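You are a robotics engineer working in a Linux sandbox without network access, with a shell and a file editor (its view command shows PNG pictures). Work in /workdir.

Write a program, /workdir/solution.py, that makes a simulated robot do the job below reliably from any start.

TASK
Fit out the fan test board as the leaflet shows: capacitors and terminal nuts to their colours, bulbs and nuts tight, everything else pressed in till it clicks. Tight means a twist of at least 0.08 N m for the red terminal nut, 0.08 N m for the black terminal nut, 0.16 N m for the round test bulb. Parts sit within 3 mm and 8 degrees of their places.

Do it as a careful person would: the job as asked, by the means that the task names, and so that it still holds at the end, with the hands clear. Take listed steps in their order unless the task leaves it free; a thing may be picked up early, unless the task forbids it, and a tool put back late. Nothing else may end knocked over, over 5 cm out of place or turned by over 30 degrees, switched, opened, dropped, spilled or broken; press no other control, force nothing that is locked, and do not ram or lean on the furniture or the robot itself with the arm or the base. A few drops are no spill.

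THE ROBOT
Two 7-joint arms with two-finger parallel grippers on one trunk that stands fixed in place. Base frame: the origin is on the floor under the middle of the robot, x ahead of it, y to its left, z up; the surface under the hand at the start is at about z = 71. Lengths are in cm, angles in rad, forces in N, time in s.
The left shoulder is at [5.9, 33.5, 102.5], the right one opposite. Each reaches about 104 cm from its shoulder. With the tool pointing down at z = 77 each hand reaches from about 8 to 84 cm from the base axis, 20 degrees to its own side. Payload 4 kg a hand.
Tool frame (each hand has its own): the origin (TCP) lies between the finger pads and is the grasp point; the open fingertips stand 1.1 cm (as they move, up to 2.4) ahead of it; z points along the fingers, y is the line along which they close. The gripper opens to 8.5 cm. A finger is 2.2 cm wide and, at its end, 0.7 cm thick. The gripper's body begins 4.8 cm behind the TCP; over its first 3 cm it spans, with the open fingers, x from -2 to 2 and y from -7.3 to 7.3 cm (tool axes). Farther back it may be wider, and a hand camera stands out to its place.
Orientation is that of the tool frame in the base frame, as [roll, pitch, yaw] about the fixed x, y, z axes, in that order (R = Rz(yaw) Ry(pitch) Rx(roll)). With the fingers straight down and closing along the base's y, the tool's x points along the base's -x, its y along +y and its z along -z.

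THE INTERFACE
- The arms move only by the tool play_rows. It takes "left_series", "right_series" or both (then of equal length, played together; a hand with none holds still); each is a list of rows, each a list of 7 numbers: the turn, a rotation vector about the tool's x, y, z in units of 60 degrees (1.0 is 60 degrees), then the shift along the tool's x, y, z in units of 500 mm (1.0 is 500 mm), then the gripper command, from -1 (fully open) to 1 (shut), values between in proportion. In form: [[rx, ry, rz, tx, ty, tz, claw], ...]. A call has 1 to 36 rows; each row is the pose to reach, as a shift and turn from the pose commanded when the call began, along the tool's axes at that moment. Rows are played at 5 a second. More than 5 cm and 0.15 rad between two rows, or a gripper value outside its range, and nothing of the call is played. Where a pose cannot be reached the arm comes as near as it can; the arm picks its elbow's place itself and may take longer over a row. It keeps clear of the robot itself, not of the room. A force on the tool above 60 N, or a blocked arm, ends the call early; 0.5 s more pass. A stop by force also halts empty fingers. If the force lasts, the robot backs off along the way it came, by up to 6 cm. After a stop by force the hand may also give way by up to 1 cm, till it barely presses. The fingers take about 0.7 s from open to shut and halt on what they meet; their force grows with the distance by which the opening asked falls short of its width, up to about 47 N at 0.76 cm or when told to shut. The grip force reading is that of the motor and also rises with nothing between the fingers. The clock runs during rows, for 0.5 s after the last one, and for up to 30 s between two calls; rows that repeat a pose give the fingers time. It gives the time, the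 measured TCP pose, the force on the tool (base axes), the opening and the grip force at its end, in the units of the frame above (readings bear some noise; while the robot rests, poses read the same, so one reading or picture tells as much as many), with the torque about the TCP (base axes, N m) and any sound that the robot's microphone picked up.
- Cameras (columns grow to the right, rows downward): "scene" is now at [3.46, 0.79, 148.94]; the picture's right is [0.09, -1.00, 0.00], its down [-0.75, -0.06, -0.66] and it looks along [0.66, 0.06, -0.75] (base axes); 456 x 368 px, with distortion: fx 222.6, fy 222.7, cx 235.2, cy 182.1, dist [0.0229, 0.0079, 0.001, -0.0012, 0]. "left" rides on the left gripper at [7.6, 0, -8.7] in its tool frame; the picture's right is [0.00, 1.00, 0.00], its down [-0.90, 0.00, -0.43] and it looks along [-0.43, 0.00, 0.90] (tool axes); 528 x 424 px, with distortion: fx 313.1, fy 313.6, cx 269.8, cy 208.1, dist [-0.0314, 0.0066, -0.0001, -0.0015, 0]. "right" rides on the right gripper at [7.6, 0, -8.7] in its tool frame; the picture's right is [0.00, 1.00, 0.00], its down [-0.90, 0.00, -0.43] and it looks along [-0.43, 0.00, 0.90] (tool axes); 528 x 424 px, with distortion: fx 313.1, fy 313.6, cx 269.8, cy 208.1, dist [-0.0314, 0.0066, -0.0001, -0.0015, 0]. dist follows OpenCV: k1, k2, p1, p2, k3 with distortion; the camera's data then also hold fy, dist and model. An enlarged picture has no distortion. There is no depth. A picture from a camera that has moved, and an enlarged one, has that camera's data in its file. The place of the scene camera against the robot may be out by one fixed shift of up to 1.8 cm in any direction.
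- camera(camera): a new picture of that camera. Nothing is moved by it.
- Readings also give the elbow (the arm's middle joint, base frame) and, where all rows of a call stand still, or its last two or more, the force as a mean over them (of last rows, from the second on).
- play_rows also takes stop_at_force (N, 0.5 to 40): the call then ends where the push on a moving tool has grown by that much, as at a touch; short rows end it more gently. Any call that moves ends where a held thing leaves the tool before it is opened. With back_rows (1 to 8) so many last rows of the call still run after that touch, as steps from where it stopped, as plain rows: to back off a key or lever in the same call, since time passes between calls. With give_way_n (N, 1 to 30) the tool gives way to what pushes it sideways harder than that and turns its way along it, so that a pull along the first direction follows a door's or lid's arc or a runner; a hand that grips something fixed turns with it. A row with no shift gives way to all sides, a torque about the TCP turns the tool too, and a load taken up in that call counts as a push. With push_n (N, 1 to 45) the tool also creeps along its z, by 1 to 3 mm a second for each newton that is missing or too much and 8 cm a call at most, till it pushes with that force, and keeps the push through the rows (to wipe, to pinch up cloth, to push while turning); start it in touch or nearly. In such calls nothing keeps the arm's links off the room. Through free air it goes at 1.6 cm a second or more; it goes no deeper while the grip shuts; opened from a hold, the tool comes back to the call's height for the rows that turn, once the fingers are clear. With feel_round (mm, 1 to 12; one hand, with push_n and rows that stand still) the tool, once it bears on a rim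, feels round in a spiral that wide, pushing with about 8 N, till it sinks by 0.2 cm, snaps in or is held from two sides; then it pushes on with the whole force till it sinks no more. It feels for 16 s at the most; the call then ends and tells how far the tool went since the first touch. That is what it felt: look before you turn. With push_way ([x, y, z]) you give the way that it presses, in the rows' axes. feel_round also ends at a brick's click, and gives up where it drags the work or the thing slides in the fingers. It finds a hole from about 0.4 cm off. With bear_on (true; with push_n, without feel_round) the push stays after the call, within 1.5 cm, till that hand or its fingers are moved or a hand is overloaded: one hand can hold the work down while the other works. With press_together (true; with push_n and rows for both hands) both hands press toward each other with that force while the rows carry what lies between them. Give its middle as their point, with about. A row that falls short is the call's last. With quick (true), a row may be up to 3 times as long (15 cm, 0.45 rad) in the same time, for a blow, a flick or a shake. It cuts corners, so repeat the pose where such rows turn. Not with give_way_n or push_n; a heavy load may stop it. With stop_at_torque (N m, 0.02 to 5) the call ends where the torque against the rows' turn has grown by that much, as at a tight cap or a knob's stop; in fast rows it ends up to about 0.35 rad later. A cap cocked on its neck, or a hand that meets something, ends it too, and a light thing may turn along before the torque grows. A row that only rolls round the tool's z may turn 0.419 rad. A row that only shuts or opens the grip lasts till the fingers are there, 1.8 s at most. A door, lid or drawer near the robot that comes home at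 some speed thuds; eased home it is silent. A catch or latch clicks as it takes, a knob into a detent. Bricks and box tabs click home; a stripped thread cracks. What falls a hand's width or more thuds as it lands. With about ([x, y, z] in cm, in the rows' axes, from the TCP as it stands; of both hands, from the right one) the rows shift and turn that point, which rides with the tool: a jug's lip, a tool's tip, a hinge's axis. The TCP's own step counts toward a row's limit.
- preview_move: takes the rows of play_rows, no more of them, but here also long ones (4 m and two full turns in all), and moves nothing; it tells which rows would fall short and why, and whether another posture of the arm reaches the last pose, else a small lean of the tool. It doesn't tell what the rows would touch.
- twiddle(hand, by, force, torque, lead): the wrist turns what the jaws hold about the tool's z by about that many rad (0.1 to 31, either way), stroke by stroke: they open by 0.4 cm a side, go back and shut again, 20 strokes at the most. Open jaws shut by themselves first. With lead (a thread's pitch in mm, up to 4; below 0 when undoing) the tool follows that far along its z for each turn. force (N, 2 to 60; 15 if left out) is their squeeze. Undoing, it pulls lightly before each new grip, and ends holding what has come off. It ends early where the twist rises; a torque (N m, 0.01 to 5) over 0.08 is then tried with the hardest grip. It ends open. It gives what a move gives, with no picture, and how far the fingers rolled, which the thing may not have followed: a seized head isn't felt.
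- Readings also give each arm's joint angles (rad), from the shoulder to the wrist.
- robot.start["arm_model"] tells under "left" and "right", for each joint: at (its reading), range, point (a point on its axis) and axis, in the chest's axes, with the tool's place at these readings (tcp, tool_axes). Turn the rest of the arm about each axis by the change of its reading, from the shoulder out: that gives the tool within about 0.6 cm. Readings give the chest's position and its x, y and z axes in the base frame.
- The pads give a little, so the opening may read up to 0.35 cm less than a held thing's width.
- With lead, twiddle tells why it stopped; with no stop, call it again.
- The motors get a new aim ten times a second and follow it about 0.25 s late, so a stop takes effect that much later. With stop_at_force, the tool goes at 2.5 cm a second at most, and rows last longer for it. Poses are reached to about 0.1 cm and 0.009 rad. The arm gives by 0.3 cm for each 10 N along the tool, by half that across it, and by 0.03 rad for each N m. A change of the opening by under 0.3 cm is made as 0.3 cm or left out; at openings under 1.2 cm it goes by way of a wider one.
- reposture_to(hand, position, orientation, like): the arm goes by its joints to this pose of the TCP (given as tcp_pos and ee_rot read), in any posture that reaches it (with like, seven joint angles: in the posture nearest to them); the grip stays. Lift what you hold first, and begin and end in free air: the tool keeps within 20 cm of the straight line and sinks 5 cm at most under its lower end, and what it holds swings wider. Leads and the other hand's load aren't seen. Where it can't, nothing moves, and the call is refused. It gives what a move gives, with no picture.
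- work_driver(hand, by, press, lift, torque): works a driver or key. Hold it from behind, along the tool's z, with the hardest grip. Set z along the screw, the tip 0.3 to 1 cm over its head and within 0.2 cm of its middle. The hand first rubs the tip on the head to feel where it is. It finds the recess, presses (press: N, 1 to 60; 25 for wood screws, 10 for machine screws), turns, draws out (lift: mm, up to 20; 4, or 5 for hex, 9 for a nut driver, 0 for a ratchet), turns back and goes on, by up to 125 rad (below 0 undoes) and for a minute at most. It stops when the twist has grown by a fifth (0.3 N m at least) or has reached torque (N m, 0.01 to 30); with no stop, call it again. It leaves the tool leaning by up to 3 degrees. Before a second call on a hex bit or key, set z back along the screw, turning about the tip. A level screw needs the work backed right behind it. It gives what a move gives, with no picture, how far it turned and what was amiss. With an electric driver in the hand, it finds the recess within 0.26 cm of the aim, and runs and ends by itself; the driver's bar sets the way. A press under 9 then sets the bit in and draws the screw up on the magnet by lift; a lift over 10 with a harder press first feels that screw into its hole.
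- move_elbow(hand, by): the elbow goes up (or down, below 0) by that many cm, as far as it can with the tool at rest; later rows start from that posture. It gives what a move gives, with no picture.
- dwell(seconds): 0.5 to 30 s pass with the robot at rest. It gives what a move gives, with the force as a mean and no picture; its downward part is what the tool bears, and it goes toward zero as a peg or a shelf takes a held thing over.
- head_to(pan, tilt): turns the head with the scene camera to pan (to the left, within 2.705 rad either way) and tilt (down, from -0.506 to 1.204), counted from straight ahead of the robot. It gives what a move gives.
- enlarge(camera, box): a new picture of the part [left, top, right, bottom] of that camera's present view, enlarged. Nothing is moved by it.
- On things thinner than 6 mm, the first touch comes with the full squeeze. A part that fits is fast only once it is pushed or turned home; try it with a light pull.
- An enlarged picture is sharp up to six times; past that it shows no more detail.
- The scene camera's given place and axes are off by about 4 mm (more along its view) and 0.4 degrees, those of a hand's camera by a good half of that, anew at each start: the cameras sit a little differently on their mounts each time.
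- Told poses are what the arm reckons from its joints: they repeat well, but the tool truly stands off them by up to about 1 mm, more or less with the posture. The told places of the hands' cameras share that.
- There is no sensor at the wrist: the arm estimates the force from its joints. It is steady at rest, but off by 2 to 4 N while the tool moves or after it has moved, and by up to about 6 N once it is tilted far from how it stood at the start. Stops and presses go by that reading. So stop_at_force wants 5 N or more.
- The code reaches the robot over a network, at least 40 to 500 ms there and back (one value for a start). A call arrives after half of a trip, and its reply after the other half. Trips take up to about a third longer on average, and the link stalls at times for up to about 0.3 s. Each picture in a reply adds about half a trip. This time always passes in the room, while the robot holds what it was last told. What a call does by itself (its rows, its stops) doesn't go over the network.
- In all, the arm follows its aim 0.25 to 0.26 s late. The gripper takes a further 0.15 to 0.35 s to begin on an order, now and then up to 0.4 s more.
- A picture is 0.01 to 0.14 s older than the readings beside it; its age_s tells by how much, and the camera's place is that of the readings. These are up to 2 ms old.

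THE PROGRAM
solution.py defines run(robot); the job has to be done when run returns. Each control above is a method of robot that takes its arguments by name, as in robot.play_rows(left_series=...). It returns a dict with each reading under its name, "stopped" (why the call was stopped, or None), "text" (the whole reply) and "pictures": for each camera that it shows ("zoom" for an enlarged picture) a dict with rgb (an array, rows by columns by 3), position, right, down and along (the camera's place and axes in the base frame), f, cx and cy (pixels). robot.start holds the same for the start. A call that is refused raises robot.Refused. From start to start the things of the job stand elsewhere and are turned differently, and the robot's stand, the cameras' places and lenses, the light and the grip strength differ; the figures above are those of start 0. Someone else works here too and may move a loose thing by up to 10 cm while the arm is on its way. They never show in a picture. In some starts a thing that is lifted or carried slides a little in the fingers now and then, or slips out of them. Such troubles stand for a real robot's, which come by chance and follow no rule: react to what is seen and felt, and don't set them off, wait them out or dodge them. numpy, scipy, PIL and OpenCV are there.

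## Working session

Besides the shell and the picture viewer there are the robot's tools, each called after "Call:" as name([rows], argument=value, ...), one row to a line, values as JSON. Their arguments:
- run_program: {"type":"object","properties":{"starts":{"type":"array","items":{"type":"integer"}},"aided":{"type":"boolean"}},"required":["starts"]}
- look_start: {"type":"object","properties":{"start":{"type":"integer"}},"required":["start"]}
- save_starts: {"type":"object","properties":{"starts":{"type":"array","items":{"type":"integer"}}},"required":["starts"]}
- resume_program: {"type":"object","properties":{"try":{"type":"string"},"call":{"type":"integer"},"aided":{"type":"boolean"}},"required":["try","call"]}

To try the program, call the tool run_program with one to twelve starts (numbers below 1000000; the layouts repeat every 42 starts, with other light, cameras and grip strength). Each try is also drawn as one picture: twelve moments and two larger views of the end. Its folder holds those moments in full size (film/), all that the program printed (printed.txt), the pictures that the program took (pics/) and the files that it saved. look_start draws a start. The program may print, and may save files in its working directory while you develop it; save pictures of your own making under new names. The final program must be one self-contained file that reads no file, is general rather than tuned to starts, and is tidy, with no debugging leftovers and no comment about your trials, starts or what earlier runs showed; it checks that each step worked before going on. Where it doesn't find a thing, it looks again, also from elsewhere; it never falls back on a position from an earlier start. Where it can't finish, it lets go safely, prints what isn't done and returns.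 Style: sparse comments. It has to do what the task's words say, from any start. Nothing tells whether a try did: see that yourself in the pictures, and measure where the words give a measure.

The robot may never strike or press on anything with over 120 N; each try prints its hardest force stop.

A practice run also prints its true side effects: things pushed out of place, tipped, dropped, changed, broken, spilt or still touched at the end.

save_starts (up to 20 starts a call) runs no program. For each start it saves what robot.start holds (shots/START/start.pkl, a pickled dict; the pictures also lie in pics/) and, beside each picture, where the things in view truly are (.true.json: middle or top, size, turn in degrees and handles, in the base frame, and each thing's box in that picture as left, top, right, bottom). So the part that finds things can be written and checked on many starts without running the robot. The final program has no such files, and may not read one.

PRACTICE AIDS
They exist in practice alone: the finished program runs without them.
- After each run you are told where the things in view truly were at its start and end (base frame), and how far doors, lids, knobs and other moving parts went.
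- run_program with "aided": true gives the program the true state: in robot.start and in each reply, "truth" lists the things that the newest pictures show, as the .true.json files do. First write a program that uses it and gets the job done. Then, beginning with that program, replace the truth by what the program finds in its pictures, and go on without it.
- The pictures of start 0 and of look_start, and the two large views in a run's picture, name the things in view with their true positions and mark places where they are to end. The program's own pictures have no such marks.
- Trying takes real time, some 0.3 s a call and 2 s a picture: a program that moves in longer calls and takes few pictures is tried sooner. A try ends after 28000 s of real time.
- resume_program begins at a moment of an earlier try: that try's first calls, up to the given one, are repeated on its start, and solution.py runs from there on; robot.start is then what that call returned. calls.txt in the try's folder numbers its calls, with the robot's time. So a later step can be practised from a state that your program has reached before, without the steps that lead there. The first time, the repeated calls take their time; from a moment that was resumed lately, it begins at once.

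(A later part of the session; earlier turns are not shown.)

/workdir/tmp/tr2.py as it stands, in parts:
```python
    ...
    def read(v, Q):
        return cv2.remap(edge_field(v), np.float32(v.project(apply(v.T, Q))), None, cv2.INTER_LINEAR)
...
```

```bash
cd /workdir && sed -n 1,330p dev/g_job.py
```

```text
# ---------------------------------------------------------------- the job

# Per side, from the board's middle: where the camera stands, what it looks at, and how the hand is turned.
SURVEY = {"right": [((-20, -30, 32), (-9, -30), 0), ((-4, -42, 32), (-7, -32), 0), ((3, -40, 32), (11, -32), 0),
                    ((-8, -32, 32), (11, -30), 0), ((1, -20, 32), (10, -28), 0), ((1, -26, 32), (-7, -28), 0),
                    ((-12, -12, 32), (-11, -18), 0), ((-8, -8, 32), (0, 0), 70), ((-3, -2, 19), (-1, -6), 85),
                    ((-8, -2, 32), (0, 0), -70), ((-3, -8, 19), (-1, -4), -85)],
          "left": [((-20, 30, 32), (-9, 30), 0), ((-4, 42, 32), (-7, 32), 0), ((-4, 38, 32), (6, 32), 0),
                   ((2, 22, 32), (5, 30), 0), ((1, 26, 32), (-7, 28), 0), ((-10, 24, 32), (4, 30), 0),
                   ((-12, 12, 32), (-11, 18), 0), ((-8, 8, 32), (0, 0), -70), ((-3, -2, 19), (-1, 2), -85),
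                   ((-8, 2, 32), (0, 0), 70), ((-3, 4, 19), (-1, 0), 85)]}
STOCK = {"right": list(KINDS)[:8], "left": list(KINDS)[8:]}
ON_TABLE = belief((1, 1, 0.02), (0.001, 0.001, 0.1))
TROUBLE = (Setback, ArithmeticError, LookupError, ValueError)


def squeeze(kind, width):
    """The opening to ask for: shut, but gentle on glass."""
    return width - 0.6 if kind.name == "bulb" and width > 4 else 0.0


def on_table(T):
    """The board's pose, level and standing on the table."""
    return pose(frame(EZ, T[:3, 1]), (*T[:2, 3], TABLE_HEIGHT + BOARD_HEIGHT))


def swivel(T, axis, by):
    """Poses that turn the tool clockwise about an upright axis."""
    n = int(abs(by) / 0.12) + 1
    return [pose(about(EZ, -by * k / n), axis) @ moved(T, -axis) for k in range(1, n + 1)]


class Fitter:
    def __init__(self, robot):
        self.robot, self.jobs, self.readings = robot, jobs(), dict(robot.start, clicked=False)
        self.arms = [Arm(robot, side, self.readings) for side in ("left", "right")]
        self.bench = Bench(self.jobs)

    @property
    def clicked(self):
        return self.readings["clicked"]

    def other(self, arm):
        return self.arms[self.arms[0] is arm]

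    def go(self, arm, goal, relief, opening=None, needed=True):
        """Takes an arm to the goal, with the other one out of its way unless that holds a part."""
        if not self.other(arm).part:
            self.other(arm).park(relief)
        if opening is not None:
            arm.rise(relief)
            arm.opening = opening
        if not arm.travel(goal, relief) and needed:
            raise Setback(f"the {arm.side} arm does not reach its goal")

    def view_from(self, arm, eye, target, relief, roll=0):
        self.go(arm, arm.viewpoint(eye, target, relief, roll), relief, needed=False)
        return arm.view()

    # ------------------------------------------------------------ finding things

    def find_board(self):
        """Finds the board roughly with the head's camera."""
        picture, (pan, tilt) = self.robot.start["pictures"]["scene"], self.robot.start["head pan, tilt"]
        best = 0, None
        for aside in (0, 0.3, -0.3, 0.6, -0.6):
            found = locate(BOARD, "plate", on_table(shift(62, 0)), [View(picture)], 24, 12)
            best = max(best, found, key=first_of)
            note('board', found[0], found[1][:3, 3])  #D
            if best[0] > 0.15:
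                break
            for arm in self.arms:
                arm.move(moved(arm.T, arm.rest[:3, 3] - arm.T[:3, 3]))
            self.robot.head_to(pan=pan + aside, tilt=tilt)
            picture = self.robot.camera(camera="scene")["pictures"]["scene"]
        if best[0] < 0.08:
            raise Setback("the board is not to be found")
        self.bench.board = self.bench.origin = on_table(best[1])

    def calibrate(self, arm, views):
        """Fits the board together with the error of the camera's mount, and takes the plate as a grey card."""
        before = views[0].T
        board = locate(BOARD, "plate", self.bench.board, [views[k] for k in (6, 7, 9)], 4, 6)[1]
        for spans in ((0.8, 0.6, 0.45, 0.3), (0.3, 0.2, 0.15, 0.1)):
            board = fit(BOARD, on_table(board), views, spans, ON_TABLE, every=2, mount=belief(0.3, 0.004))
        arm.mount = arm.mount @ inv(before) @ views[0].T
        plate = apply(board, BOARD.skin[BOARD.skin[:, 6] == COLOURS.index("plate"), :3])
        light = np.log(np.vstack([v.colours(plate[v.clear(plate, [])]) for v in views]) + 1)
        arm.balance = np.exp((-0.045, 0, 0.043) - np.median(light - light.mean(1, keepdims=True), 0))
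        for view in views:
            view.rgb *= np.float32(arm.balance)
        self.bench.board = self.bench.origin = on_table(board)
        note('calib', arm.side, (inv(before) @ views[0].T)[:3, 3], rotvec((inv(before) @ views[0].T)[:3, :3]) / DEG, board[:3, 3], eul(board), judge(BOARD, board, views))  #D

    def survey(self, arm):
        bench, relief = self.bench, Relief(self.bench)
        views = [self.view_from(arm, apply(bench.origin, np.array(eye)),
                                apply(bench.origin, np.array([*target, -BOARD_HEIGHT])), relief, roll)
                 for eye, target, roll in SURVEY[arm.side]]
        self.calibrate(arm, views)
        beside = bench.origin @ shift(-6.3, 30.5 * arm.link.side, MAT_HEIGHT - BOARD_HEIGHT)
        bench.mats[arm.side] = locate(MATS[arm.side], "mat", beside, views[:6], 6, 12, [(BOARD, bench.board)])[1]
        bench.sort_out(views, bench.origin[:3, 3] + (0, 24 * arm.link.side, 0), 26, STOCK[arm.side], False)
        note('found', *[f'{p.kind.name[:5]}{p.centre.round(1)}{p.score:.2f}' if p.T is not None else p.kind.name + ' MISSING' for p in bench.parts if p.kind.name in STOCK[arm.side]])  #D
        snap('survey', views[:7], bench.things())  #D

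    def take_stock(self):
        if restore(self): return  #D
        self.find_board()
        for arm in reversed(self.arms):
            self.survey(arm)

    def inspect(self, spot, radius):
        """Looks at a patch of the bench from four sides and brings what is known of it up to date."""
        bench, relief = self.bench, Relief(self.bench)
        spot = np.array([*spot[:2], bench.table])
        arm = self.arms[int(spot[1] < 0)]
        arm.rise(relief)
        arm.opening = 8.5
        views = [self.view_from(arm, spot + (x, y, 22 + radius), spot, relief)
                 for x, y in ((-13, 0), (-3, -10), (4, 0), (-3, 10))]
        others = bench.things()[1:]
        board = fit(BOARD, on_table(bench.board), views, (0.8, 0.6, 0.45, 0.3, 0.2, 0.15), ON_TABLE, others, 2)
        if judge(BOARD, board, views, others) > max(0.2, judge(BOARD, bench.board, views, others)) + 0.05:
            note('  board moved', (board - bench.board)[:3, 3], eul(board))  #D
            bench.board = on_table(board)
        bench.sort_out(views, spot, radius, KINDS, True)
        note('inspect', spot, 'missing', [p.kind.name for p in bench.parts if p.T is None and p.bay is None])  #D
        snap('inspect', views, bench.things())  #D

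    def seek(self, part):
        """Looks for a missing part all over the bench, first where it is likeliest."""
        near = part.last_seen
        if near is None:
            near = apply(self.bench.origin, np.array([0, 28 if part.kind.name in STOCK["left"] else -28, 0]))
        spots = [apply(self.bench.origin, np.array([x, y, 0])) for x in (-11, 7) for y in (-38, -19, 0, 19, 38)]
        for spot in sorted(spots, key=lambda s: np.linalg.norm(s - near)):
            self.inspect(spot, 13)
            if any(p.kind is part.kind for p in self.bench.loose()):
                return
        raise Missing(f"no {part.kind.name} is to be found")

    def check_grasp(self, arm):
        """Measures how the part sits in the fingers; tells whether that is much as it was taken to be."""
        part, kind, others, believed = arm.part, arm.part.kind, self.bench.things(), arm.load
        view = arm.view(apply(believed, kind.shape.middle), kind.shape.reach + 0.7)
        margin, stiffness = {None: (0, 20), "new": (6, 20), "touched": (0, 6), "failed": (2.5, 4)}[arm.doubt]
        expected = [believed, arm.T @ inv(arm.planned.G)]
        if arm.doubt != "new":
            expected[0] = view.T @ inv(arm.sight[0].T) @ arm.sight[1]
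            margin = 0.5 if has_slid(kind.shape, *arm.sight, view) else margin
        found = fit_held(kind, expected[:1 + (arm.doubt == "failed")], arm.T, arm.width, view, others, margin, stiffness)
        T = right_way_round(part, found, view, others)
        note('  in hand', judge(kind.shape, T, [view], others, kind.colour), arm.doubt, margin, np.round(GATE, 2) if arm.doubt != 'new' else '', np.round(RATIO, 1), (apply(T, kind.shape.middle) - apply(believed, kind.shape.middle)) @ arm.T[:3, :3], (rotvec(T[:3, :3] @ believed[:3, :3].T) @ arm.T[:3, :3] / DEG).round(1), 'SLID' * int(margin == 0.5 or np.any(np.greater(kind.differ(believed, T), (0.17, 0.06)))))  #D
        snap('hand', [view], [(kind.shape, T)], others)  #D
        arm.grasp, arm.doubt = Grasps(inv(T) @ arm.T, arm.grasp.width, arm.grasp.flaw), None
        if margin or T is not found:
            arm.sight = view, T
        if T is not found:
            arm.planned = arm.grasp
        return np.all(np.less(kind.differ(believed, T), (0.3, 0.1)))

    def check_board(self, arm, job, radius):
        """Measures where the board is, around the job's place and as this camera sees it."""
        bench = self.bench
        held = [(arm.part.shape, arm.load)] if arm.part else []
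        view = arm.view(apply(bench.board @ job.seat, job.depth * EZ), radius, held)
        others = bench.things()[1:]
        score, board = 0.0, bench.board
        for turned in (0, -4, 4, -9, 9) if radius > 5 else (0,):
            T = on_table(bench.board @ job.seat @ pose(about(EZ, turned * DEG)) @ inv(job.seat))
            T = close_fit(BOARD, T, view, others, belief((1, 1, 0.04), (0.002, 0.002, 0.02)), (0.7, 0.5, 0.35) * (radius > 5))
            score, board = max((score, board), (judge(BOARD, T, [view], others) - 0.08 * bool(turned), T), key=first_of)
            if score > 0.4:
                break
        note('  board', score, (board @ job.seat - bench.board @ job.seat)[:3, 3], eul(board)[2])  #D
        snap('board', [view], [(BOARD, board), *held], others)  #D
        if score > 0.15:
            bench.board = board
        elif radius > 5:
            self.find_board_again(arm)

    def find_board_again(self, arm):
        bench, relief, before = self.bench, Relief(self.bench), self.bench.board
        views = [self.view_from(arm, before[:3, 3] + (-8, y, 36), before[:3, 3], relief) for y in (-6, 6)]
        score, board = locate(BOARD, "plate", on_table(before), views, 13, 30, bench.things()[1:])
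        note('  board again', score, board[:3, 3], eul(board))  #D
        if score > 0.15:
            bench.board = on_table(board)
        raise Setback("the board was not where it had been")

    # ------------------------------------------------------------ moving parts

    def shut(self, arm, part, grasp):
        """Closes the fingers on a part; tells whether they found its width."""
        arm.grip(squeeze(part.kind, grasp.width))
        if not -0.4 < arm.width - grasp.width < 0.3:
            note('  BAD WIDTH', arm.width, grasp.width)  #D
            arm.grip(max(arm.width, grasp.width) + 0.6)
            part.bad_holds.append(grasp)
            return False
        arm.part, arm.grasp, arm.planned, arm.doubt, part.held = part, grasp, grasp, "new", True
        return True

    def let_go(self, arm, slack=0.4):
        arm.part = None
        arm.grip(arm.width + 2 * slack)

    def draw_out(self, arm):
        arm.move(moved(arm.T, 2.2 * straight_up(arm.T)), 0.6)

    def reach_down(self, arm, goal, relief):
        """Brings the open fingers down round a part; tells whether nothing was in their way."""
        near = moved(goal, 1.8 * straight_up(goal))
        self.go(arm, moved(near, EZ * max(0.8, relief.lift(near, arm.cloud(), 0.7))), relief)
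        return arm.creep(near) and arm.creep(goal, 0.3)

    def pick(self, part, step):
        """Takes a part, unless a close look shows it so far off that the step has to be planned anew."""
        arm, kind, relief, others = step.arm, part.kind, Relief(self.bench), self.bench.things(part)
        opening, watch = step.grasp.width + 2 * step.slack, step.T @ step.grasp.G @ shift(z=-5.5)
        self.go(arm, moved(watch, EZ * relief.lift(watch, hand_cloud(float(step.grasp.width), 0.5))), relief, opening)
        view = arm.view(part.centre, kind.shape.reach + 2)
        T = close_fit(kind.shape, step.T, view, others, belief((0.5, 0.5, 0.07), (0.07, 0.07, 0.3)), (0.45, 0.35, 0.3))
        T = right_way_round(part, T, view, others)
        note('  sees', judge(kind.shape, T, [view], others, kind.colour), np.round(kind.differ(step.T, T), 2))  #D
        snap('pick', [view], [(kind.shape, T)], others)  #D
        if judge(kind.shape, T, [view], others, kind.colour) < max(0.1, DOUBTFUL / (1 + part.setbacks)):
            part.lose()
            raise Setback(f"the {kind.name} is not where it was")
        part.T = T
        if np.any(np.greater(kind.differ(step.T, T), np.array([0.35, 0.12]) * (0.3 + 1.4 * step.slack))):
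            return
        if not (self.reach_down(arm, T @ step.grasp.G, relief) and self.shut(arm, part, step.grasp)):
            self.draw_out(arm)
            part.bad_holds.append(step.grasp)
            part.lose()
            raise Setback(f"the fingers missed the {kind.name}")
        arm.grasp = Grasps(step.grasp.G @ shift(*(inv(T @ step.grasp.G) @ arm.T)[:3, 3] * (1, 0, 1)),
                           step.grasp.width, step.grasp.flaw)
        self.check_grasp(arm)
        self.draw_out(arm)
        arm.rise(Relief(self.bench))

    def hand_over(self, giver, step, planner):
        taker, part, relief = step.arm, giver.part, planner.relief
        spot = planner.meeting(giver, giver.grasp, taker, step.grasp)
        if spot is None:
            part.bad_holds.append(step.grasp)
            raise Setback("the hands cannot meet")
        self.go(giver, spot @ giver.grasp.G, relief)
        if not self.check_grasp(giver):
            return
        self.go(taker, giver.load @ step.grasp.G @ shift(z=-13), relief, step.grasp.width + 0.9)
        taker.move(giver.load @ step.grasp.G @ shift(z=-5), 2, stop_at_force=10)
        view = taker.view(apply(giver.load, part.shape.middle), part.shape.reach + 1.5, [giver.blind])
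        T = close_fit(part.shape, giver.load, view, (), belief((0.15, 0.15, 0.07), 0.015, view.T[:3, :3]), (0.3,))
        note('  taker sees', judge(part.shape, T, [view], (), part.kind.colour), (apply(T, part.shape.middle) - apply(giver.load, part.shape.middle)) @ taker.T[:3, :3])  #D
        snap('taker', [view], [(part.shape, T)])  #D
        goal = (T if judge(part.shape, T, [view], (), part.kind.colour) > 0.2 else giver.load) @ step.grasp.G
        if not (taker.creep(goal @ shift(z=-2)) and taker.creep(goal, 0.3) and self.shut(taker, part, step.grasp)):
            taker.move(goal @ shift(z=-12), 1.5)
            taker.park(relief)
            part.bad_holds.append(step.grasp)
            raise Setback(f"the {taker.side} hand missed the {part.kind.name}")
        self.let_go(giver)
        giver.move(giver.T @ shift(z=-10), 1.2)
        giver.park(relief)
        self.check_grasp(taker)

    def set_down(self, arm, step, relief):
        part = arm.part
        self.go(arm, moved(step.T @ arm.grasp.G, 2.5 * EZ), relief)
        self.check_grasp(arm)
        if arm.creep(moved(step.T @ arm.grasp.G, 0.5 * EZ)):
            arm.creep(moved(step.T @ arm.grasp.G, -0.6 * EZ), 0.12, 6)
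        part.T, part.held = moved(arm.load, EZ * (step.T - arm.load)[2, 3]), False
        self.let_go(arm, 0.5)
        self.draw_out(arm)

    def put_aside(self, arm):
        """Puts the held part down out of the way: in a proper rest if it can, else just as it hangs."""
        part = arm.part
        planner = Planner(self.arms, self.bench, part, None)
        step = planner.aside(arm, arm.grasp)
        plan_note(None, step)  #D
        if step.action:
            return self.set_down(arm, step, planner.relief)
        goal = pose(FINGERS_DOWN, planner.clearing())
        self.go(arm, moved(goal, EZ * planner.relief.lift(goal, arm.cloud())), planner.relief)
        arm.creep(goal, 0.2, 6)
        part.T = arm.load
        part.lose()
        self.let_go(arm, 0.8)
        self.draw_out(arm)

    def nudge(self, part, planner):
        arm, start, way = planner.nudge()
        if arm is None:
            part.lose()
            raise Setback(f"there is no way to take the {part.kind.name}")
        note(' > nudge', arm.side, start[:3, 3], way)  #D
        relief = Relief(self.bench)
        self.go(arm, moved(start, EZ * relief.lift(start, hand_cloud(0, 0.0))), relief, 0.0)
        if arm.creep(start, 0.3):
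            arm.creep(moved(start, way), 0.2, 10)
            arm.move(moved(arm.T, -0.4 * unit(way)))
        part.T = moved(part.T, way)
        part.lose()

    # ------------------------------------------------------------ fitting parts

    def height(self, arm, job):
        """How far the held part's foot is above the rim of its place."""
        return (inv(self.bench.board @ job.seat) @ arm.load)[2, 3] - job.depth

    def has_entered(self, arm, job):
        """Whether the held part stands in its place, neither on the rim nor deeper than it could be."""
        T = inv(self.bench.board @ job.seat) @ arm.load
        return ((0.35 if job.pitch else -0.3) < T[2, 3] < job.depth - job.entry
                and np.hypot(*T[:2, 3]) < 0.75 and angle(T[:3, 2], EZ) < 15 * DEG)

    def insert(self, arm, job, step, relief):
        """Starts the held part into its place; tells whether it stayed in the fingers as planned."""
        bench, seat = self.bench, inv(self.bench.board) @ step.T

        def over(height):
            return bench.board @ shift(z=job.depth + height) @ seat @ arm.grasp.G
```

```bash
cd /workdir && sed -n 331,660p dev/g_job.py; cat dev/z_debug.py dev/mk.py dev/lg.sh
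```

```text
        self.go(arm, over(2.5 + relief.lift(over(2.5), arm.cloud(), 0.7)), relief)
        if not self.check_grasp(arm):
            return False
        self.check_board(arm, job, 8)
        for attempt in range(3):
            if not arm.creep(over(0.8)):
                break
            if not self.check_grasp(arm):
                arm.rise(relief)
                return False
            self.check_board(arm, job, 4.5)
            arm.move(over(0.45))
            arm.move(over(0.25))
            note('  aim', (arm.T - over(0.25))[:3, 3], gap(arm.T, over(0.25))[1] / DEG)  #D
            arm.creep(over(-job.depth - 0.2), 0.12)
            note('  TOUCH', job.kind.name, self.height(arm, job), 'of', job.depth, (arm.T - over(0))[:2, 3])  #D
            if self.height(arm, job) > -job.entry and not self.clicked:
                arm.push(10, [arm.T] * 5, feel_round=3 + attempt)
                arm.press(3)
                note('  FELT', self.height(arm, job), (arm.T - over(0))[:2, 3])  #D
                if self.has_entered(arm, job) and not self.clicked:
                    arm.doubt = "touched"
                    self.check_grasp(arm)
            if self.clicked and not job.pitch or self.has_entered(arm, job):
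                return True
            arm.doubt = "failed"
            arm.move(moved(arm.T, EZ * max(0.5, 0.3 - self.height(arm, job))), 0.5)
        raise Setback(f"the {job.kind.name} does not go in")

    def leave_in_place(self, arm, job):
        arm.part.T = arm.load
        job.receive(arm.part, self.bench.board)
        self.let_go(arm, 0.35)
        self.draw_out(arm)

    def give_up_place(self, job, why):
        part, job.part = job.part, None
        part.T = self.bench.board @ job.seat
        part.lose()
        raise Setback(f"the {job.kind.name} {why}")

    def press_in(self, arm, job):
        """Presses the held part home as hard as the grip bears."""
        if not self.clicked:
            arm.press(26)
            note('  PUSHED', job.kind.name, (inv(self.bench.board @ job.seat) @ arm.load)[:3, 3], angle(arm.load[:3, 2], EZ) / DEG, self.clicked, arm.reading('contact_force'))  #D
            arm.press(3)
        if not self.clicked:
            arm.doubt = "touched"
            self.check_grasp(arm)
            if not self.has_entered(arm, job):
                raise Setback(f"the {job.kind.name} slid in the fingers")
        job.done = self.clicked
        self.leave_in_place(arm, job)

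    def thumb(self, job):
        """Presses on the part's top with shut fingers till it clicks."""
        bench, shape = self.bench, job.kind.shape
        tilts = np.array([0, 15, -15, 30, -30])
        R = about(EY, tilts * DEG) @ FINGERS_DOWN
        edge = np.stack([0.9 * np.sign(-R[:, 2, 0].round(3)), 0 * tilts, fingertip(0) + 0 * tilts], 1)
        tips = Grasps(pose(R, shape.high[2] * EZ - np.einsum("nij,nj->ni", R, edge)), 0 * tilts, 0.02 * np.abs(tilts))
        relief, poses = Relief(bench, job.part), job.seat @ pose(yaws(30 if job.kind.round else 90))
        costs = np.array([hold_costs(arm, relief, bench.board @ poses, tips, 47, 2.0, (0.0,))[0] for arm in self.arms])
        costs += [[[0.003 * gap(arm.T, bench.board @ job.seat)[0] + 0.1 * gap(arm.T, bench.board @ T @ tips.G[0])[1]]
                   for T in poses] for arm in self.arms]
        if not np.isfinite(costs.min()):
            return
        side, turned, k = np.unravel_index(costs.argmin(), costs.shape)
        arm, home = self.arms[side], poses[turned] @ tips.G[k]
        self.go(arm, bench.board @ shift(z=job.depth + 4) @ home, Relief(bench), 4.0)
        self.check_board(arm, job, 8)
        arm.opening = 0.0
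        arm.creep(bench.board @ shift(z=job.proud + 0.7) @ home)
        arm.creep(bench.board @ shift(z=-0.9) @ home, 0.2)
        touch = (inv(bench.board) @ arm.T - home)[2, 3]
        note('  thumb touches', touch, 'expected', job.proud)  #D
        for force in (35, 45):
            if not self.clicked and -0.6 < touch < job.depth - job.entry + 0.25:
                arm.press(force)
                note('  THUMB', job.kind.name, arm.side, tilts[k], force, (inv(bench.board) @ arm.T - home)[:3, 3], self.clicked, arm.reading('contact_force'))  #D
        if touch > -0.6:
            arm.press(3)
        job.done, job.proud = self.clicked, float(np.clip((inv(bench.board) @ arm.T - home)[2, 3], 0, job.depth))
        arm.move(bench.board @ shift(z=job.depth + 4) @ home, 1.5)
        if touch <= -0.6 and not job.done:
            self.give_up_place(job, "is not in its place")

    def catch_thread(self, arm, job, relief):
        """Turns the held part under light pressure, so that a light pull no longer lifts it."""
        axis, globe = (self.bench.board @ job.seat)[:3, 3], job.kind.shape.globe
        for _ in range(2):
            if globe:  # the socket holds the foot, so the bulb stands straight once its globe is over the middle
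                arm.push(5, line_to(arm.T, moved(arm.T, (axis - apply(arm.load, globe[1])) * (1, 1, 0)), 0.1))
            start, pivot = arm.T, axis if globe else arm.load[:3, 3]
            ahead = np.array(swivel(start, pivot, np.clip(arm.roll_left, 0.05, 2.2)))
            free = np.isfinite(relief.crowding(ahead, hand_cloud(float(arm.grasp.width), 0.35)))
            free[:4] = True
            arm.push(7, [start, *ahead[:np.argmin([*(free & arm.link.is_steady(ahead)), False])]])
            arm.press(3)
            note('  THREAD', gap(start, arm.T)[1], 'height', self.height(arm, job), (axis - apply(arm.load, job.kind.shape.middle))[:2])  #D
            if not self.has_entered(arm, job) or arm.is_held_down():
                break
            arm.play(swivel(arm.T, pivot, -gap(start, arm.T)[1]))
            arm.creep(moved(start, -0.5 * EZ), 0.12)
        if not self.has_entered(arm, job):
            raise Setback(f"the thread of the {job.kind.name} does not catch")
        self.leave_in_place(arm, job)

    def screw(self, job):
        """Turns a threaded part down, stroke by stroke, till the twist shows that it is tight."""
        bench, relief, is_nut = self.bench, Relief(self.bench, job.part), job.kind.family == "nut"
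        plans = [(*strokes(arm, relief, bench.board @ job.seat, TURNING[job.kind.family], 0.35), arm) for arm in self.arms]
        _, grasp, first, last, arm = min(plans, key=lambda plan: plan[0] + 0.003 * gap(plan[4].T, bench.board)[0])
        if grasp is None:
            raise Setback(f"no hand can turn the {job.kind.name}")
        note('  turn', arm.side, first, last, _, round(angle(grasp.G[:3, 2], -EZ) / DEG))  #D

        def hold(by=0.0):
            height = max(0.0, job.proud - job.turned / (2 * np.pi) * job.pitch)
            return bench.board @ job.seat @ pose(about(EZ, first - by), height * EZ) @ grasp.G

        def sweep(start, end):
            angles = np.linspace(start, end, int(abs(end - start) / (0.38 if is_nut else 0.12)) + 2)[1:]
            if is_nut:
                return [arm.T @ pose(about(EZ, a - start)) for a in angles]
            return [moved(hold(a), -EZ * max(0, a - start) / (2 * np.pi) * job.pitch) for a in angles]

        self.go(arm, moved(hold(), 5 * EZ), Relief(bench), grasp.width + 0.7)
        self.check_board(arm, job, 8)
        if not self.reach_down(arm, hold(), Relief(bench)):
            return self.draw_out(arm)
        stops, limit = 0, job.turned + 1.6 * job.run
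        while job.turned < limit:
            before = arm.T
            if is_nut and job.turned > job.run + 2:
                reply = arm.call("twiddle", hand=arm.side, by=min(first - last, 2.0), lead=10 * job.pitch, torque=0.16)
                job.done, by = "torque asked" in str(reply["stopped"]), reply.get("fingers rolled", 0)
                arm.opening = grasp.width + 0.7
            else:
                arm.grip(grasp.width - (0.4 if is_nut else 0.6))
                if abs(arm.width - grasp.width) > 0.36:
                    arm.grip(grasp.width + 0.7)
                    break
                before, rows = arm.T, sweep(0, np.clip(arm.roll_left, 0.3, first - last))
                why = arm.play(rows) if is_nut else arm.play(rows, stop_at_torque=0.35)
                by = (0.4 - rotvec(arm.T[:3, :3] @ before[:3, :3].T)[2]) % (2 * np.pi) - 0.4
                stops = stops + 1 if why and by < 0.6 else 0
                job.done = not is_nut and stops >= (2 if job.turned > 0.8 * job.run else 4)
                note('  STROKE', by, job.turned, arm.T[2, 3] - hold()[2, 3], arm.width, arm.reading('moment'), arm.reading('contact_force'), arm.reading('grasp_force'))  #D
                is_jammed = np.linalg.norm(arm.reading("contact_force")) > 16
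                arm.grip(grasp.width + 0.7)
                if is_jammed and not job.done:
                    break
            job.turned += max(by, 0.3)
            if job.done:
                break
            arm.play(sweep((0.4 - rotvec(arm.T[:3, :3] @ hold()[:3, :3].T)[2]) % (2 * np.pi) - 0.4, 0))
            arm.move(hold())
        note('  SCREWED', job.kind.name, job.turned, job.done)  #D
        arm.move(moved(arm.T, 5 * EZ), 1)

    def tug(self, job):
        """Takes hold of a part that would not go home and pulls lightly: if it is loose, it comes out again."""
        bench, part = self.bench, job.part
        part.T = bench.board @ job.seat
        planner = Planner(self.arms, bench, part, job)
        arm = min(self.arms, key=lambda arm: planner.seat_costs[arm].min())
        grasp = planner.grasps[planner.seat_costs[arm].argmin()]
        place = shift(z=job.proud) @ inv(bench.board) @ planner.seating(arm, single(grasp))[1][0] @ grasp.G
        self.go(arm, bench.board @ shift(z=5) @ place, Relief(bench), grasp.width + 0.7)
        self.check_board(arm, job, 8)
        if not (self.reach_down(arm, bench.board @ place, Relief(bench)) and self.shut(arm, part, grasp)):
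            self.draw_out(arm)
            self.give_up_place(job, "does not stand as it should")
        if arm.is_held_down():
            job.done = not job.pitch and job.proud < 0.2
            self.let_go(arm, 0.35)
            part.held = False
        else:
            job.part = part.bay = None
        self.draw_out(arm)

    # ------------------------------------------------------------ the order of work

    def choose(self, job):
        """The part of the job's kind that is easiest to fit, and how to take it."""
        bench = self.bench
        for part in bench.parts:
            if part.T is None and part.astray:
                part.astray = False
                self.inspect(part.last_seen, 13)
        if not any(p.kind is job.kind for p in bench.loose()):
            self.seek(next(p for p in bench.parts if p.kind is job.kind and p.bay is None))
        for part in bench.loose():
            if job.takes(part.kind, part.T, bench.board):
                job.receive(part, bench.board)
                raise Setback(f"the {part.kind.name} already stands in its place")
        plans = [(p, Planner(self.arms, bench, p, job).from_rest(p.T)) for p in bench.loose() if p.kind is job.kind]
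        return min(plans, key=lambda plan: plan[1].cost + plan[0].setbacks)

    def make_room(self, part, step, job):
        """For a part that is hard to take: what to move to a clearing first, if that is the better way."""
        shifted = Planner(self.arms, self.bench, part, job).to_clearing()
        ways = [(step.cost, part, step), (shifted.cost + 4.5, part, shifted)]
        for near in self.bench.loose():
            if near is not part and np.linalg.norm(near.centre - part.centre) < 8:
                shifted = Planner(self.arms, self.bench, near, job).to_clearing()
                freed = Planner(self.arms, self.bench, part, job, near).from_rest(part.T)
                ways.append((shifted.cost + freed.cost + 1.5, near, shifted))
        note('  ways', [(round(float(c), 1), p.kind.name) for c, p, _ in ways])  #D
        return min(ways, key=first_of)[1:]

    def fetch(self, job):
        part, step = self.choose(job)
        if step.cost > 6.5:
            part, step = self.make_room(part, step, job)
        plan_note(job, step)  #D
        if not step.action:
            return self.nudge(part, Planner(self.arms, self.bench, part, job))
        self.pick(part, step)
        if step.action == "shift" and part.held:
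            self.put_aside(step.arm)
            part.setbacks += 1

    def bring(self, job):
        """Takes a part of the job's kind to its place, a step at a time."""
        for _ in range(16):
            arm = next((arm for arm in self.arms if arm.part), None)
            if arm is None:
                self.fetch(job)
                continue
            planner = Planner(self.arms, self.bench, arm.part, job)
            step = planner.from_hand(arm) if arm.part.kind is job.kind else Step()
            plan_note(job, step)  #D
            self.readings["clicked"] = False
            if not step.action:
                arm.part.bad_holds.append(arm.grasp)
                self.put_aside(arm)
            elif step.action == "hand over":
                self.hand_over(arm, step, planner)
            elif step.action == "set down":
                self.set_down(arm, step, planner.relief)
            elif self.insert(arm, job, step, planner.relief):
                return self.catch_thread(arm, job, planner.relief) if job.pitch else self.press_in(arm, job)
        raise Setback(f"the {job.kind.name} does not get to its place")

    def recover(self, job, afresh):
        """Gives up a part that has slipped out and gets the hands clear; afresh also puts a held part down."""
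        for arm in self.arms:
            part, arm.part = arm.part, None
            if part:
                arm.grip(arm.opening)
                part.T = arm.load
                if job.takes(part.kind, part.T, self.bench.board) and (not arm.pinches or self.clicked or arm.is_held_down()):
                    arm.part, job.done = part, self.clicked
                    self.leave_in_place(arm, job)
                elif arm.pinches:
                    arm.part, arm.doubt = part, "failed" if arm.doubt != "new" else "new"
                else:
                    part.lose()
            arm.rise(Relief(self.bench))
        for arm in self.arms:
            if arm.part and afresh:
                part = arm.part
                part.bad_holds.append(arm.grasp)
                self.put_aside(arm)
                if part.T is not None:
                    part.lose()

    def work(self, job):
        checkpoint(self, job)  #D
        self.readings["clicked"] = False
        deadline = self.readings["time"] + 900
        for attempt in range(8):
            try:
                if job.part is None:
                    self.bring(job)
                for step in (self.screw if job.pitch else self.thumb, self.tug):
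                    if not job.done:
                        step(job)
            except Missing as setback:
                return print(setback)
            except TROUBLE:
                note('SETBACK', sys.exc_info()[1] if isinstance(sys.exc_info()[1], Setback) else traceback.format_exc())  #D
                with contextlib.suppress(*TROUBLE):
                    self.recover(job, attempt % 2 == 1)
            if job.done or self.readings["time"] > deadline:
                return

    def stand_back(self):
        """Puts down whatever is held and takes the hands clear."""
        for arm in self.arms:
            with contextlib.suppress(*TROUBLE):
                if arm.part:
                    self.put_aside(arm)
            with contextlib.suppress(*TROUBLE):
                arm.rise(Relief(self.bench))
                arm.opening = arm.opening if arm.part else 8.5
                arm.park(Relief(self.bench))

    def run(self):
        try:
            self.take_stock()
            regulator = next(job for job in self.jobs if job.kind.name == "regulator")
            for job in self.jobs + self.jobs:
                if skip(job): continue  #D
                if not job.done and (job.kind.name != "knob" or regulator.part):
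                    self.work(job)
        except Setback as setback:
            print(setback)
        checkpoint(self, None)  #D
        if self.bench.board is not None:
            self.stand_back()
        for job in self.jobs:
            if not job.done:
                print("Not done:", job)


def run(robot):
    begin(robot)  #D
    Fitter(robot).run()


# DEBUG
import os, pickle, sys, time, glob, traceback
np.set_printoptions(suppress=True, precision=2, linewidth=250)
STATE = dict(calls=0, time=0.0, snaps=0, log=None, robot=None)
def eul(T): return Rotation.from_matrix(T[:3, :3]).as_euler('xyz', degrees=True).round(1)
def note(*a):
    if STATE['log']:
        print(f"{STATE['time']:7.1f}", *[round(float(x), 2) if isinstance(x, (float, np.floating)) else x for x in a], file=STATE['log'], flush=True)
def begin(robot):
    STATE.update(log=open('log.txt', 'w'), calls_log=open('mycalls.txt', 'w'), robot=robot, time=robot.start['time'], t0=time.time())
    os.makedirs('dbg', exist_ok=True)
def called(arm, control, arguments, reply):
    STATE['time'] = reply.get('time', STATE['time'])
    if control in ('camera', 'enlarge'):
        STATE['truth'] = reply.get('truth'); return
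    extra = {k: v for k, v in reply.items() if not k.startswith(('time', 'stopped', 'stops so far', 'text', 'pictures', 'truth', 'chest', 'head', 'left_', 'right_', 'left joints allow', 'right joints allow'))}
    args = {k: (len(v) if k.endswith('series') else np.round(v, 2).tolist() if not isinstance(v, str) else v) for k, v in arguments.items()}
    r = lambda n: reply.get(arm.side + '_' + n)
    print(f"{STATE['time']:7.1f}", control, args, 'p', r('tcp_pos'), 'F', r('contact_force'), 'M', r('moment'), 'w', r('gripper_width'), r('grasp_force'), 'q', r('joint angles'), (reply['stopped'] or '')[:110], extra or '', file=STATE['calls_log'], flush=True)
    if (extra and extra != {'heard': 'snap'} and 'sank and bears' not in str(reply['stopped'])) or (reply['stopped'] and not any(w in reply['stopped'] for w in ('as much as was asked', 'sank and bears'))): note('    !', arm.side, control, (reply['stopped'] or '')[:110], extra or '')
def plan_note(job, step):
    if step.action:
        tool = None if step.T is None else step.T @ step.grasp.G
        note(' >', step.action, step.arm.side, round(float(step.cost), 1), 'w', step.grasp and float(step.grasp.width), '' if tool is None else (tool[:3, 3].round(1), 'tilt', round(angle(tool[:3, 2], -EZ) / DEG)), step.slack)
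def snap(tag, views, items, others=None):
    for v in views:
        im = np.clip(v.rgb[..., ::-1], 0, 255).astype('u1').copy()
        for sh, T in items:
            if sh is LEAFLET: continue
            seen = open_edges(sh, T, v, in_line(sh, T, v, items if others is None else others), 1); P, M, role, _ = sh.contour(apply(inv(T), v.eye)); role = np.minimum(role, seen); seen = role > 0
            for q, r in zip(v.project(apply(T, P[seen])), role[seen]):
                cv2.circle(im, (int(q[0] * 16), int(q[1] * 16)), 16 if len(views) == 1 else 8, [0, (255, 255, 0), (0, 255, 255), (0, 255, 0)][r], -1, cv2.LINE_AA, 4)
        STATE['snaps'] += 1
        name = f"dbg/{STATE['time']:06.1f}_{STATE['snaps']:03d}_{tag}"
        cv2.imwrite(name + '.jpg', im)
        if len(views) == 1 or tag == 'inspect':
            names = {id(k.shape): k.name for k in KINDS.values()}; names.update({id(BOARD): 'board', id(LEAFLET): 'leaflet', id(MATS['left']): 'left', id(MATS['right']): 'right'})
            blind = lambda s: names.get(id(s)) or next(round(w / 10, 1) for w in range(90) if hand_shape.cache_info() and abs(s.corners[0][:, 1].max() + w / 20) < 0.03)
            pickle.dump(dict(png=cv2.imencode('.jpg', np.clip(v.rgb, 0, 255).astype('u1'), [1, 97])[1], f=v.f, centre=v.centre, T=v.T, blinds=[(blind(s), T) for s, T in v.blinds], items=[(names[id(s)], T) for s, T in items], others=[(names[id(s)], T) for s, T in others or []], truth=STATE.get('truth')), open(name + '.pkl', 'wb'))
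def dump(f):
    b = f.bench
    return dict(board=b.board, origin=b.origin, mats=b.mats, parts=[(p.T, p.bay, p.last_seen, p.setbacks) for p in b.parts], jobs=[(None if j.part is None else b.parts.index(j.part), j.done) for j in f.jobs], arms=[(a.mount, a.balance, a.opening, a.lens | dict(rgb=a.lens['rgb'].shape)) for a in f.arms], job=None, time=STATE['time'])
def checkpoint(f, job):
    k = (f.jobs + [None]).index(job)
    note('=====', k, job, 'cpu', round(time.process_time()), 'real', round(time.time() - STATE['t0']))
    pickle.dump(dump(f), open(f'dbg/state{k:02d}.pkl', 'wb'))
def restore(f):
    if not CFG.get('state') or f.robot.start['time'] < 1: return False
    d, b = pickle.load(open(CFG['state'], 'rb')), f.bench
    b.board, b.origin, b.mats = d['board'], d['origin'], d['mats']
    for p, v in zip(b.parts, d['parts']): p.T, p.bay, p.last_seen, p.setbacks = v
    for j, (k, done) in zip(f.jobs, d['jobs']): j.part, j.done = None if k is None else b.parts[k], done
    for a, v in zip(f.arms, d['arms']): a.mount, a.balance, a.opening = v[:3]
    return True
def skip(job):
    only = CFG.get('only', {}).get(int(round(STATE['robot'].start['left_tcp_pos'][0] * 100)))
    return job.done or (only is not None and not any(w in job.kind.name for w in only.split()))
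_run = run
def run(robot):
    try: _run(robot)
    except Exception: note(traceback.format_exc()); print('CRASH', traceback.format_exc()[-300:])
    note('END cpu', round(time.process_time()), 'real', round(time.time() - STATE['t0']))
def print(*a, **k):
    import builtins
    if 'file' in k: builtins.print(*a, **k)
    else: note(*a)
#!/usr/bin/env python3
"""mk.py [final] [start=kinds ...] [state=path]"""
import sys,re,pickle,py_compile
src=''.join(open(f'/workdir/dev/{f}.py').read() for f in 'a_geom b_models c_vision d_arm e_bench f_plan g_job'.split())
if 'final' in sys.argv:
    src=''.join(l for l in src.splitlines(True) if not l.rstrip().endswith('#D'))
    src=re.sub(r'\n{4,}','\n\n\n',src)
else:
    cfg={'only':{}}
    for a in sys.argv[1:]:
        k,v=a.split('=')
        if k.isdigit(): cfg['only'][int(round(pickle.load(open(f'/workdir/shots/{k}/start.pkl','rb'))['left_tcp_pos'][0]*100))]=v.replace(',',' ')
        else: cfg[k]=v
    src+=open('/workdir/dev/z_debug.py').read()+f'CFG = {cfg!r}\n'
open('/workdir/solution.py','w').write(src); py_compile.compile('/workdir/solution.py',doraise=True); print(len(src.splitlines()),'lines')
#!/bin/bash
# lg.sh folder [from] [to]
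grep -v "found\|calib\| board 0\.[3-6]\| aim \|Not done\|{'stops so far': [0-9]*}$\|play_rows  {'heard': 'snap', 'stops\|STROKE" /workdir/runs/$1/log.txt | awk -v a=${2:-0} -v b=${3:-99999} '$1>=a && $1<=b' | awk '!($2=="in" && $4>0.2 && $NF!="SLID")' | sed 's/array(//g; s/  */ /g' | cut -c1-${W:-125}
```

```bash
cd /workdir && for d in runs/021_start*; do echo $d; awk '/=====/{j=$3} j>=18 && /STROKE/{printf "%s ", $3} j>=18 && /SCREWED/{print "|", $4, $5}' $d/log.txt; done; ls runs | tail -12; df -h /workdir | tail -1
```

```text
runs/021_start1
1.57 1.57 1.58 1.58 1.57 1.57 0.98 1.57 1.58 1.57 1.56 1.2 0.19 0.07 | 18.48 True
1.83 1.84 1.84 1.83 1.83 1.83 1.84 1.85 1.83 1.4 0.19 0.07 | 18.52 True
runs/021_start11
4.98 4.98 4.97 2.11 0.05 0.21 | 17.64 True
5.24 5.24 5.24 0.85 0.32 0.04 | 17.19 True
runs/021_start15
1.31 1.31 1.31 0.57 1.3 1.31 1.32 1.31 1.31 1.3 1.31 1.31 1.31 1.31 0.23 0.06 | 18.2 True
1.56 1.58 1.57 1.12 0.89 1.58 1.58 1.57 1.58 1.57 1.56 1.56 0.12 0.08 | 18.33 True
runs/021_start3
1.05 1.05 1.04 1.04 1.04 1.05 0.63 1.04 0.65 1.06 1.04 1.03 0.25 1.04 0.87 0.72 0.33 1.04 1.04 0.36 0.06 | 17.72 True
1.57 1.58 0.49 1.56 1.07 1.56 0.87 1.58 1.57 1.56 1.58 1.57 1.54 0.06 0.05 | 18.69 True
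runs/021_start4
1.05 1.04 0.89 1.04 1.04 0.64 0.54 0.98 0.48 1.04 1.04 1.05 1.05 1.05 1.04 1.05 0.51 1.04 0.44 0.72 0.08 0.09 | 18.36 True
0.39 1.57 1.57 1.57 1.57 1.56 0.11 0.51 1.58 1.57 1.57 1.57 0.4 1.57 1.13 0.17 0.08 | 19.02 True
runs/021_start5
5.24 3.03 5.23 3.63 0.14 0.1 | 17.73 True
5.23 2.86 5.24 3.79 0.54 0.13 | 17.96 True
runs/021_start6
1.57 0.64 1.57 1.57 1.57 1.57 1.57 1.32 1.57 1.57 1.58 1.57 0.84 0.04 0.08 | 19.11 True
2.36 2.35 2.36 2.35 2.19 2.36 2.36 1.46 0.16 0.09 | 18.38 True
runs/021_start7
4.97 4.98 4.97 1.85 0.05 0.08 | 17.37 True
5.23 5.23 5.24 1.17 0.15 0.09 | 17.46 True
runs/021_start9
1.83 1.83 1.84 1.84 1.84 1.83 1.84 1.83 1.82 1.24 0.33 0.08 | 18.38 True
2.62 2.62 2.63 2.61 2.61 2.61 1.64 0.37 0.13 | 18.02 True
020_start4
020_start6
020_start8
021_start1
021_start11
021_start15
021_start3
021_start4
021_start5
021_start6
021_start7
021_start9
/dev/vda        252G  6.2G   75G   8% /
```

```bash
cd /workdir && for s in 4 3 15 5 11; do echo $s; awk '/=====/{j=$3} j>=18 && /STROKE/ && $3<0.95{print} j>=18 && /SCREWED/{print}' runs/021_start$s/log.txt | sed 's/  */ /g'; done; grep -h "stop_at_torque" runs/021_start4/mycalls.txt | tail -8 | cut -c1-420
```

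```text
4
 1665.6 STROKE 0.89 2.09 0.02 4.28 [-0.02 -0.3 0.09] [-0.1 -0.3 1.1] 19.1
 1693.3 STROKE 0.64 5.07 0.01 4.35 [-0.05 -0.24 0.09] [-0.9 1.5 0.5] 18.8
 1701.4 STROKE 0.54 5.71 -0.04 4.31 [0.04 0. 0.06] [ 1.1 -1.2 1.3] 19.4
 1720.4 STROKE 0.48 7.23 -0.05 4.41 [-0.15 -0.15 -0.01] [-0.9 0.3 0.9] 18.9
 1791.3 STROKE 0.51 15.04 0.05 4.41 [-0.11 -0.11 -0.05] [0.9 2.1 1.3] 19.3
 1808.0 STROKE 0.44 16.59 -0.17 4.35 [-0.1 -0.32 0.11] [-2. -0.5 1.3] 19.3
 1815.0 STROKE 0.72 17.03 -0.03 4.35 [ 0.14 -0.32 -0.03] [-0.1 0.8 1. ] 20.9
 1821.7 STROKE 0.08 17.76 0.04 4.35 [ 0.08 0.09 -0.14] [-0.4 2.1 2.6] 18.8
 1827.1 STROKE 0.09 18.06 -0.02 4.35 [-0.06 -0.12 -0.04] [2.2 0.5 1.2] 18.8
 1828.0 SCREWED bulb 18.36 True
 1922.0 STROKE 0.39 0.0 -0.04 4.28 [-0.17 0. -0.02] [1.1 1.9 2.5] 18.9
 1986.5 STROKE 0.11 8.22 0.12 4.31 [-0.13 -0.02 -0.18] [0.1 1.1 1.5] 19.2
 1993.0 STROKE 0.51 8.52 0.05 4.41 [0.01 0.13 0.01] [0.8 0.8 1.5] 19.7
 2046.8 STROKE 0.4 15.32 -0.0 4.31 [-0.09 -0.08 0.17] [0.5 0.4 1.7] 18.4
 2075.8 STROKE 0.17 18.42 0.06 4.24 [-0.13 0.14 -0.24] [ 2.8 -0.3 2.1] 17.7
 2081.7 STROKE 0.08 18.72 -0.04 4.28 [-0.1 0.04 -0.19] [-0.3 -0.1 0.9] 15.5
 2083.0 SCREWED bulb 19.02 True
3
 2011.8 STROKE 0.63 6.27 -0.01 4.4 [ 0.04 -0.36 -0.38] [-1.1 2.1 -0.5] 18.1
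 2028.5 STROKE 0.65 7.94 0.02 4.29 [ 0.2 -0.05 -0.29] [-0.8 0. -0.8] 17.3
 2063.2 STROKE 0.25 11.72 -0.0 4.25 [ 0.15 -0.19 -0.31] [-1.8 0.1 0.1] 18.4
 2081.4 STROKE 0.87 13.06 -0.13 4.29 [ 0.03 -0.07 -0.06] [-3.8 4.3 -0.2] 17.3
 2090.3 STROKE 0.72 13.93 -0.11 4.44 [ 0.25 0.01 -0.15] [-1. -1.4 0.4] 21.8
 2097.6 STROKE 0.33 14.65 -0.02 4.44 [ 0.28 0.02 -0.21] [ 0.7 -1.1 -0.4] 22.0
 2123.6 STROKE 0.36 17.06 -0.01 4.44 [-0.07 -0.15 -0.46] [-0.7 0.1 -0.8] 22.0
 2129.6 STROKE 0.06 17.42 0.02 4.33 [ 0.07 -0.12 -0.33] [ 0.7 -0.3 -1.2] 20.5
 2130.9 SCREWED bulb 17.72 True
 2227.2 STROKE 0.49 3.15 0.04 4.44 [-0.05 -0.15 -0.28] [ 1.6 -0.2 -1.9] 22.0
 2270.9 STROKE 0.87 7.82 -0.08 4.25 [ 0.17 -0.28 -0.15] [-2. -0.7 -2.2] 17.1
 2352.2 STROKE 0.06 18.09 -0.05 4.37 [-0.11 -0.13 -0.71] [ 0.9 1.3 -1.2] 19.1
 2357.8 STROKE 0.05 18.39 -0.01 4.4 [-0.21 0.04 -0.47] [-2.6 3.8 -1.6] 22.4
 2359.2 SCREWED bulb 18.69 True
15
 2110.7 STROKE 0.57 3.93 0.01 4.35 [-0.05 0.21 0.05] [1.1 2.5 1.2] 21.8
 2235.7 STROKE 0.23 17.6 -0.0 4.29 [-0.53 0.18 -0.22] [0.7 2.2 0.8] 18.6
 2243.1 STROKE 0.06 17.9 0.18 4.29 [-0.24 0.2 -0.27] [0.5 1.5 3.1] 20.8
 2244.4 SCREWED bulb 18.2 True
 2442.7 STROKE 0.89 5.84 -0.11 4.29 [-0.09 0.11 -0.12] [-1.2 3. 1.3] 19.2
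 2540.2 STROKE 0.12 17.73 -0.02 4.35 [-0.33 0.2 -0.24] [-0.2 3.7 -0.1] 21.1
 2547.5 STROKE 0.08 18.03 0.03 4.32 [-0.37 0.37 -0.58] [2.3 2.1 2.1] 19.6
 2549.1 SCREWED bulb 18.33 True
5
 1977.0 STROKE 0.14 17.13 -0.0 4.44 [-0.29 0.03 -0.58] [1.1 1.3 2.6] 19.8
 1983.7 STROKE 0.1 17.43 0.07 4.44 [-0.45 0.3 -0.75] [3.4 0.4 0.7] 18.5
 1985.2 SCREWED bulb 17.73 True
 2200.1 STROKE 0.54 17.12 -0.03 4.37 [-0.19 0.3 -0.43] [1.1 2.9 2.2] 20.6
 2207.4 STROKE 0.13 17.66 -0.06 4.44 [-0.1 0.15 -0.38] [-1.2 2.6 1.5] 17.6
 2208.9 SCREWED bulb 17.96 True
11
 2051.8 STROKE 0.05 17.04 -0.02 4.25 [-0.16 0.37 -0.07] [ 1.3 0.9 -0.2] 12.6
 2058.6 STROKE 0.21 17.34 0.0 4.28 [-0.2 0.16 -0.21] [ 1.7 -0.3 0.8] 19.6
 2060.1 SCREWED bulb 17.64 True
 2272.9 STROKE 0.85 15.72 -0.02 4.25 [-0.17 0.22 -0.32] [ 0.4 1. -1.2] 20.2
 2281.6 STROKE 0.32 16.57 0.05 4.25 [-0.29 0.3 -0.16] [ 1.9 1.8 -2.1] 20.0
 2288.8 STROKE 0.04 16.89 -0.0 4.4 [-0.38 0.15 -0.21] [ 0.4 1.9 -1.6] 15.0
 2290.3 SCREWED bulb 17.19 True
 2012.9 play_rows {'left_series': 14, 'stop_at_torque': 0.35} p [77.39, 11.54, 82.93] F [-4.4, -1.0, 1.6] M [0.14, -0.21, 0.2] w 4.41 19.5 q [-0.024, 1.306, -1.089, 0.641, 0.897, 1.283, 0.534]  
 2025.5 play_rows {'left_series': 14, 'stop_at_torque': 0.35} p [77.42, 11.46, 82.94] F [0.3, 0.1, 2.4] M [0.1, 0.01, -0.02] w 4.31 18.5 q [-0.016, 1.309, -1.087, 0.627, 0.895, 1.292, 0.536]  
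 2036.9 play_rows {'left_series': 14, 'stop_at_torque': 0.35} p [77.42, 11.46, 82.73] F [-1.1, -0.8, 2.6] M [0.27, -0.27, 0.25] w 4.41 20.0 q [-0.024, 1.312, -1.096, 0.637, 0.902, 1.283, 0.536]  
 2046.8 play_rows {'left_series': 14, 'stop_at_torque': 0.35} p [77.42, 11.21, 82.77] F [0.5, 0.4, 1.7] M [-0.09, -0.08, 0.17] w 4.31 18.4 q [0.117, 1.203, -0.801, 0.759, 0.946, 1.199, -0.831] stopped in row 4 (left hand): the torque grew by the amount asked; the commanded pose is now the measured one 
 2058.1 play_rows {'left_series': 14, 'stop_at_torque': 0.35} p [77.41, 11.47, 82.74] F [0.4, 0.8, 4.2] M [-0.08, -0.15, 0.0] w 4.35 19.9 q [-0.024, 1.311, -1.096, 0.642, 0.904, 1.281, 0.527]  
 2068.1 play_rows {'left_series': 14, 'stop_at_torque': 0.35} p [77.33, 11.37, 82.62] F [-0.2, 0.1, 1.8] M [-0.02, -0.13, -0.08] w 4.41 19.0 q [-0.019, 1.246, -0.995, 0.787, 0.935, 1.166, -0.019] stopped in row 11 (left hand): the torque grew by the amount asked; the commanded pose is now the measured one 
 2075.8 play_rows {'left_series': 14, 'stop_at_torque': 0.35} p [77.39, 11.19, 82.74] F [2.8, -0.3, 2.1] M [-0.13, 0.14, -0.24] w 4.24 17.7 q [0.18, 1.21, -0.707, 0.688, 0.895, 1.246, -1.021] stopped in row 3 (left hand): the torque grew by the amount asked; the commanded pose is now the measured one 
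 2081.7 play_rows {'left_series': 14, 'stop_at_torque': 0.35} p [77.31, 11.11, 82.64] F [-0.3, -0.1, 0.9] M [-0.1, 0.04, -0.19] w 4.28 15.5 q [0.209, 1.218, -0.667, 0.642, 0.867, 1.278, -1.093] stopped in row 3 (left hand): the torque grew by the amount asked; the commanded pose is now the measured one 
```

```bash
cd /workdir && python3 - <<'E'
p='dev/g_job.py'; s=open(p).read()
s=s.replace("job.done = not is_nut and stops >= (2 if job.turned > 0.8 * job.run else 4)","job.done = not is_nut and by < 0.25 and stops >= (2 if job.turned > 0.95 * job.run else 4)")
open(p,'w').write(s)
E
python3 dev/mk.py
```

```text
2503 lines
```

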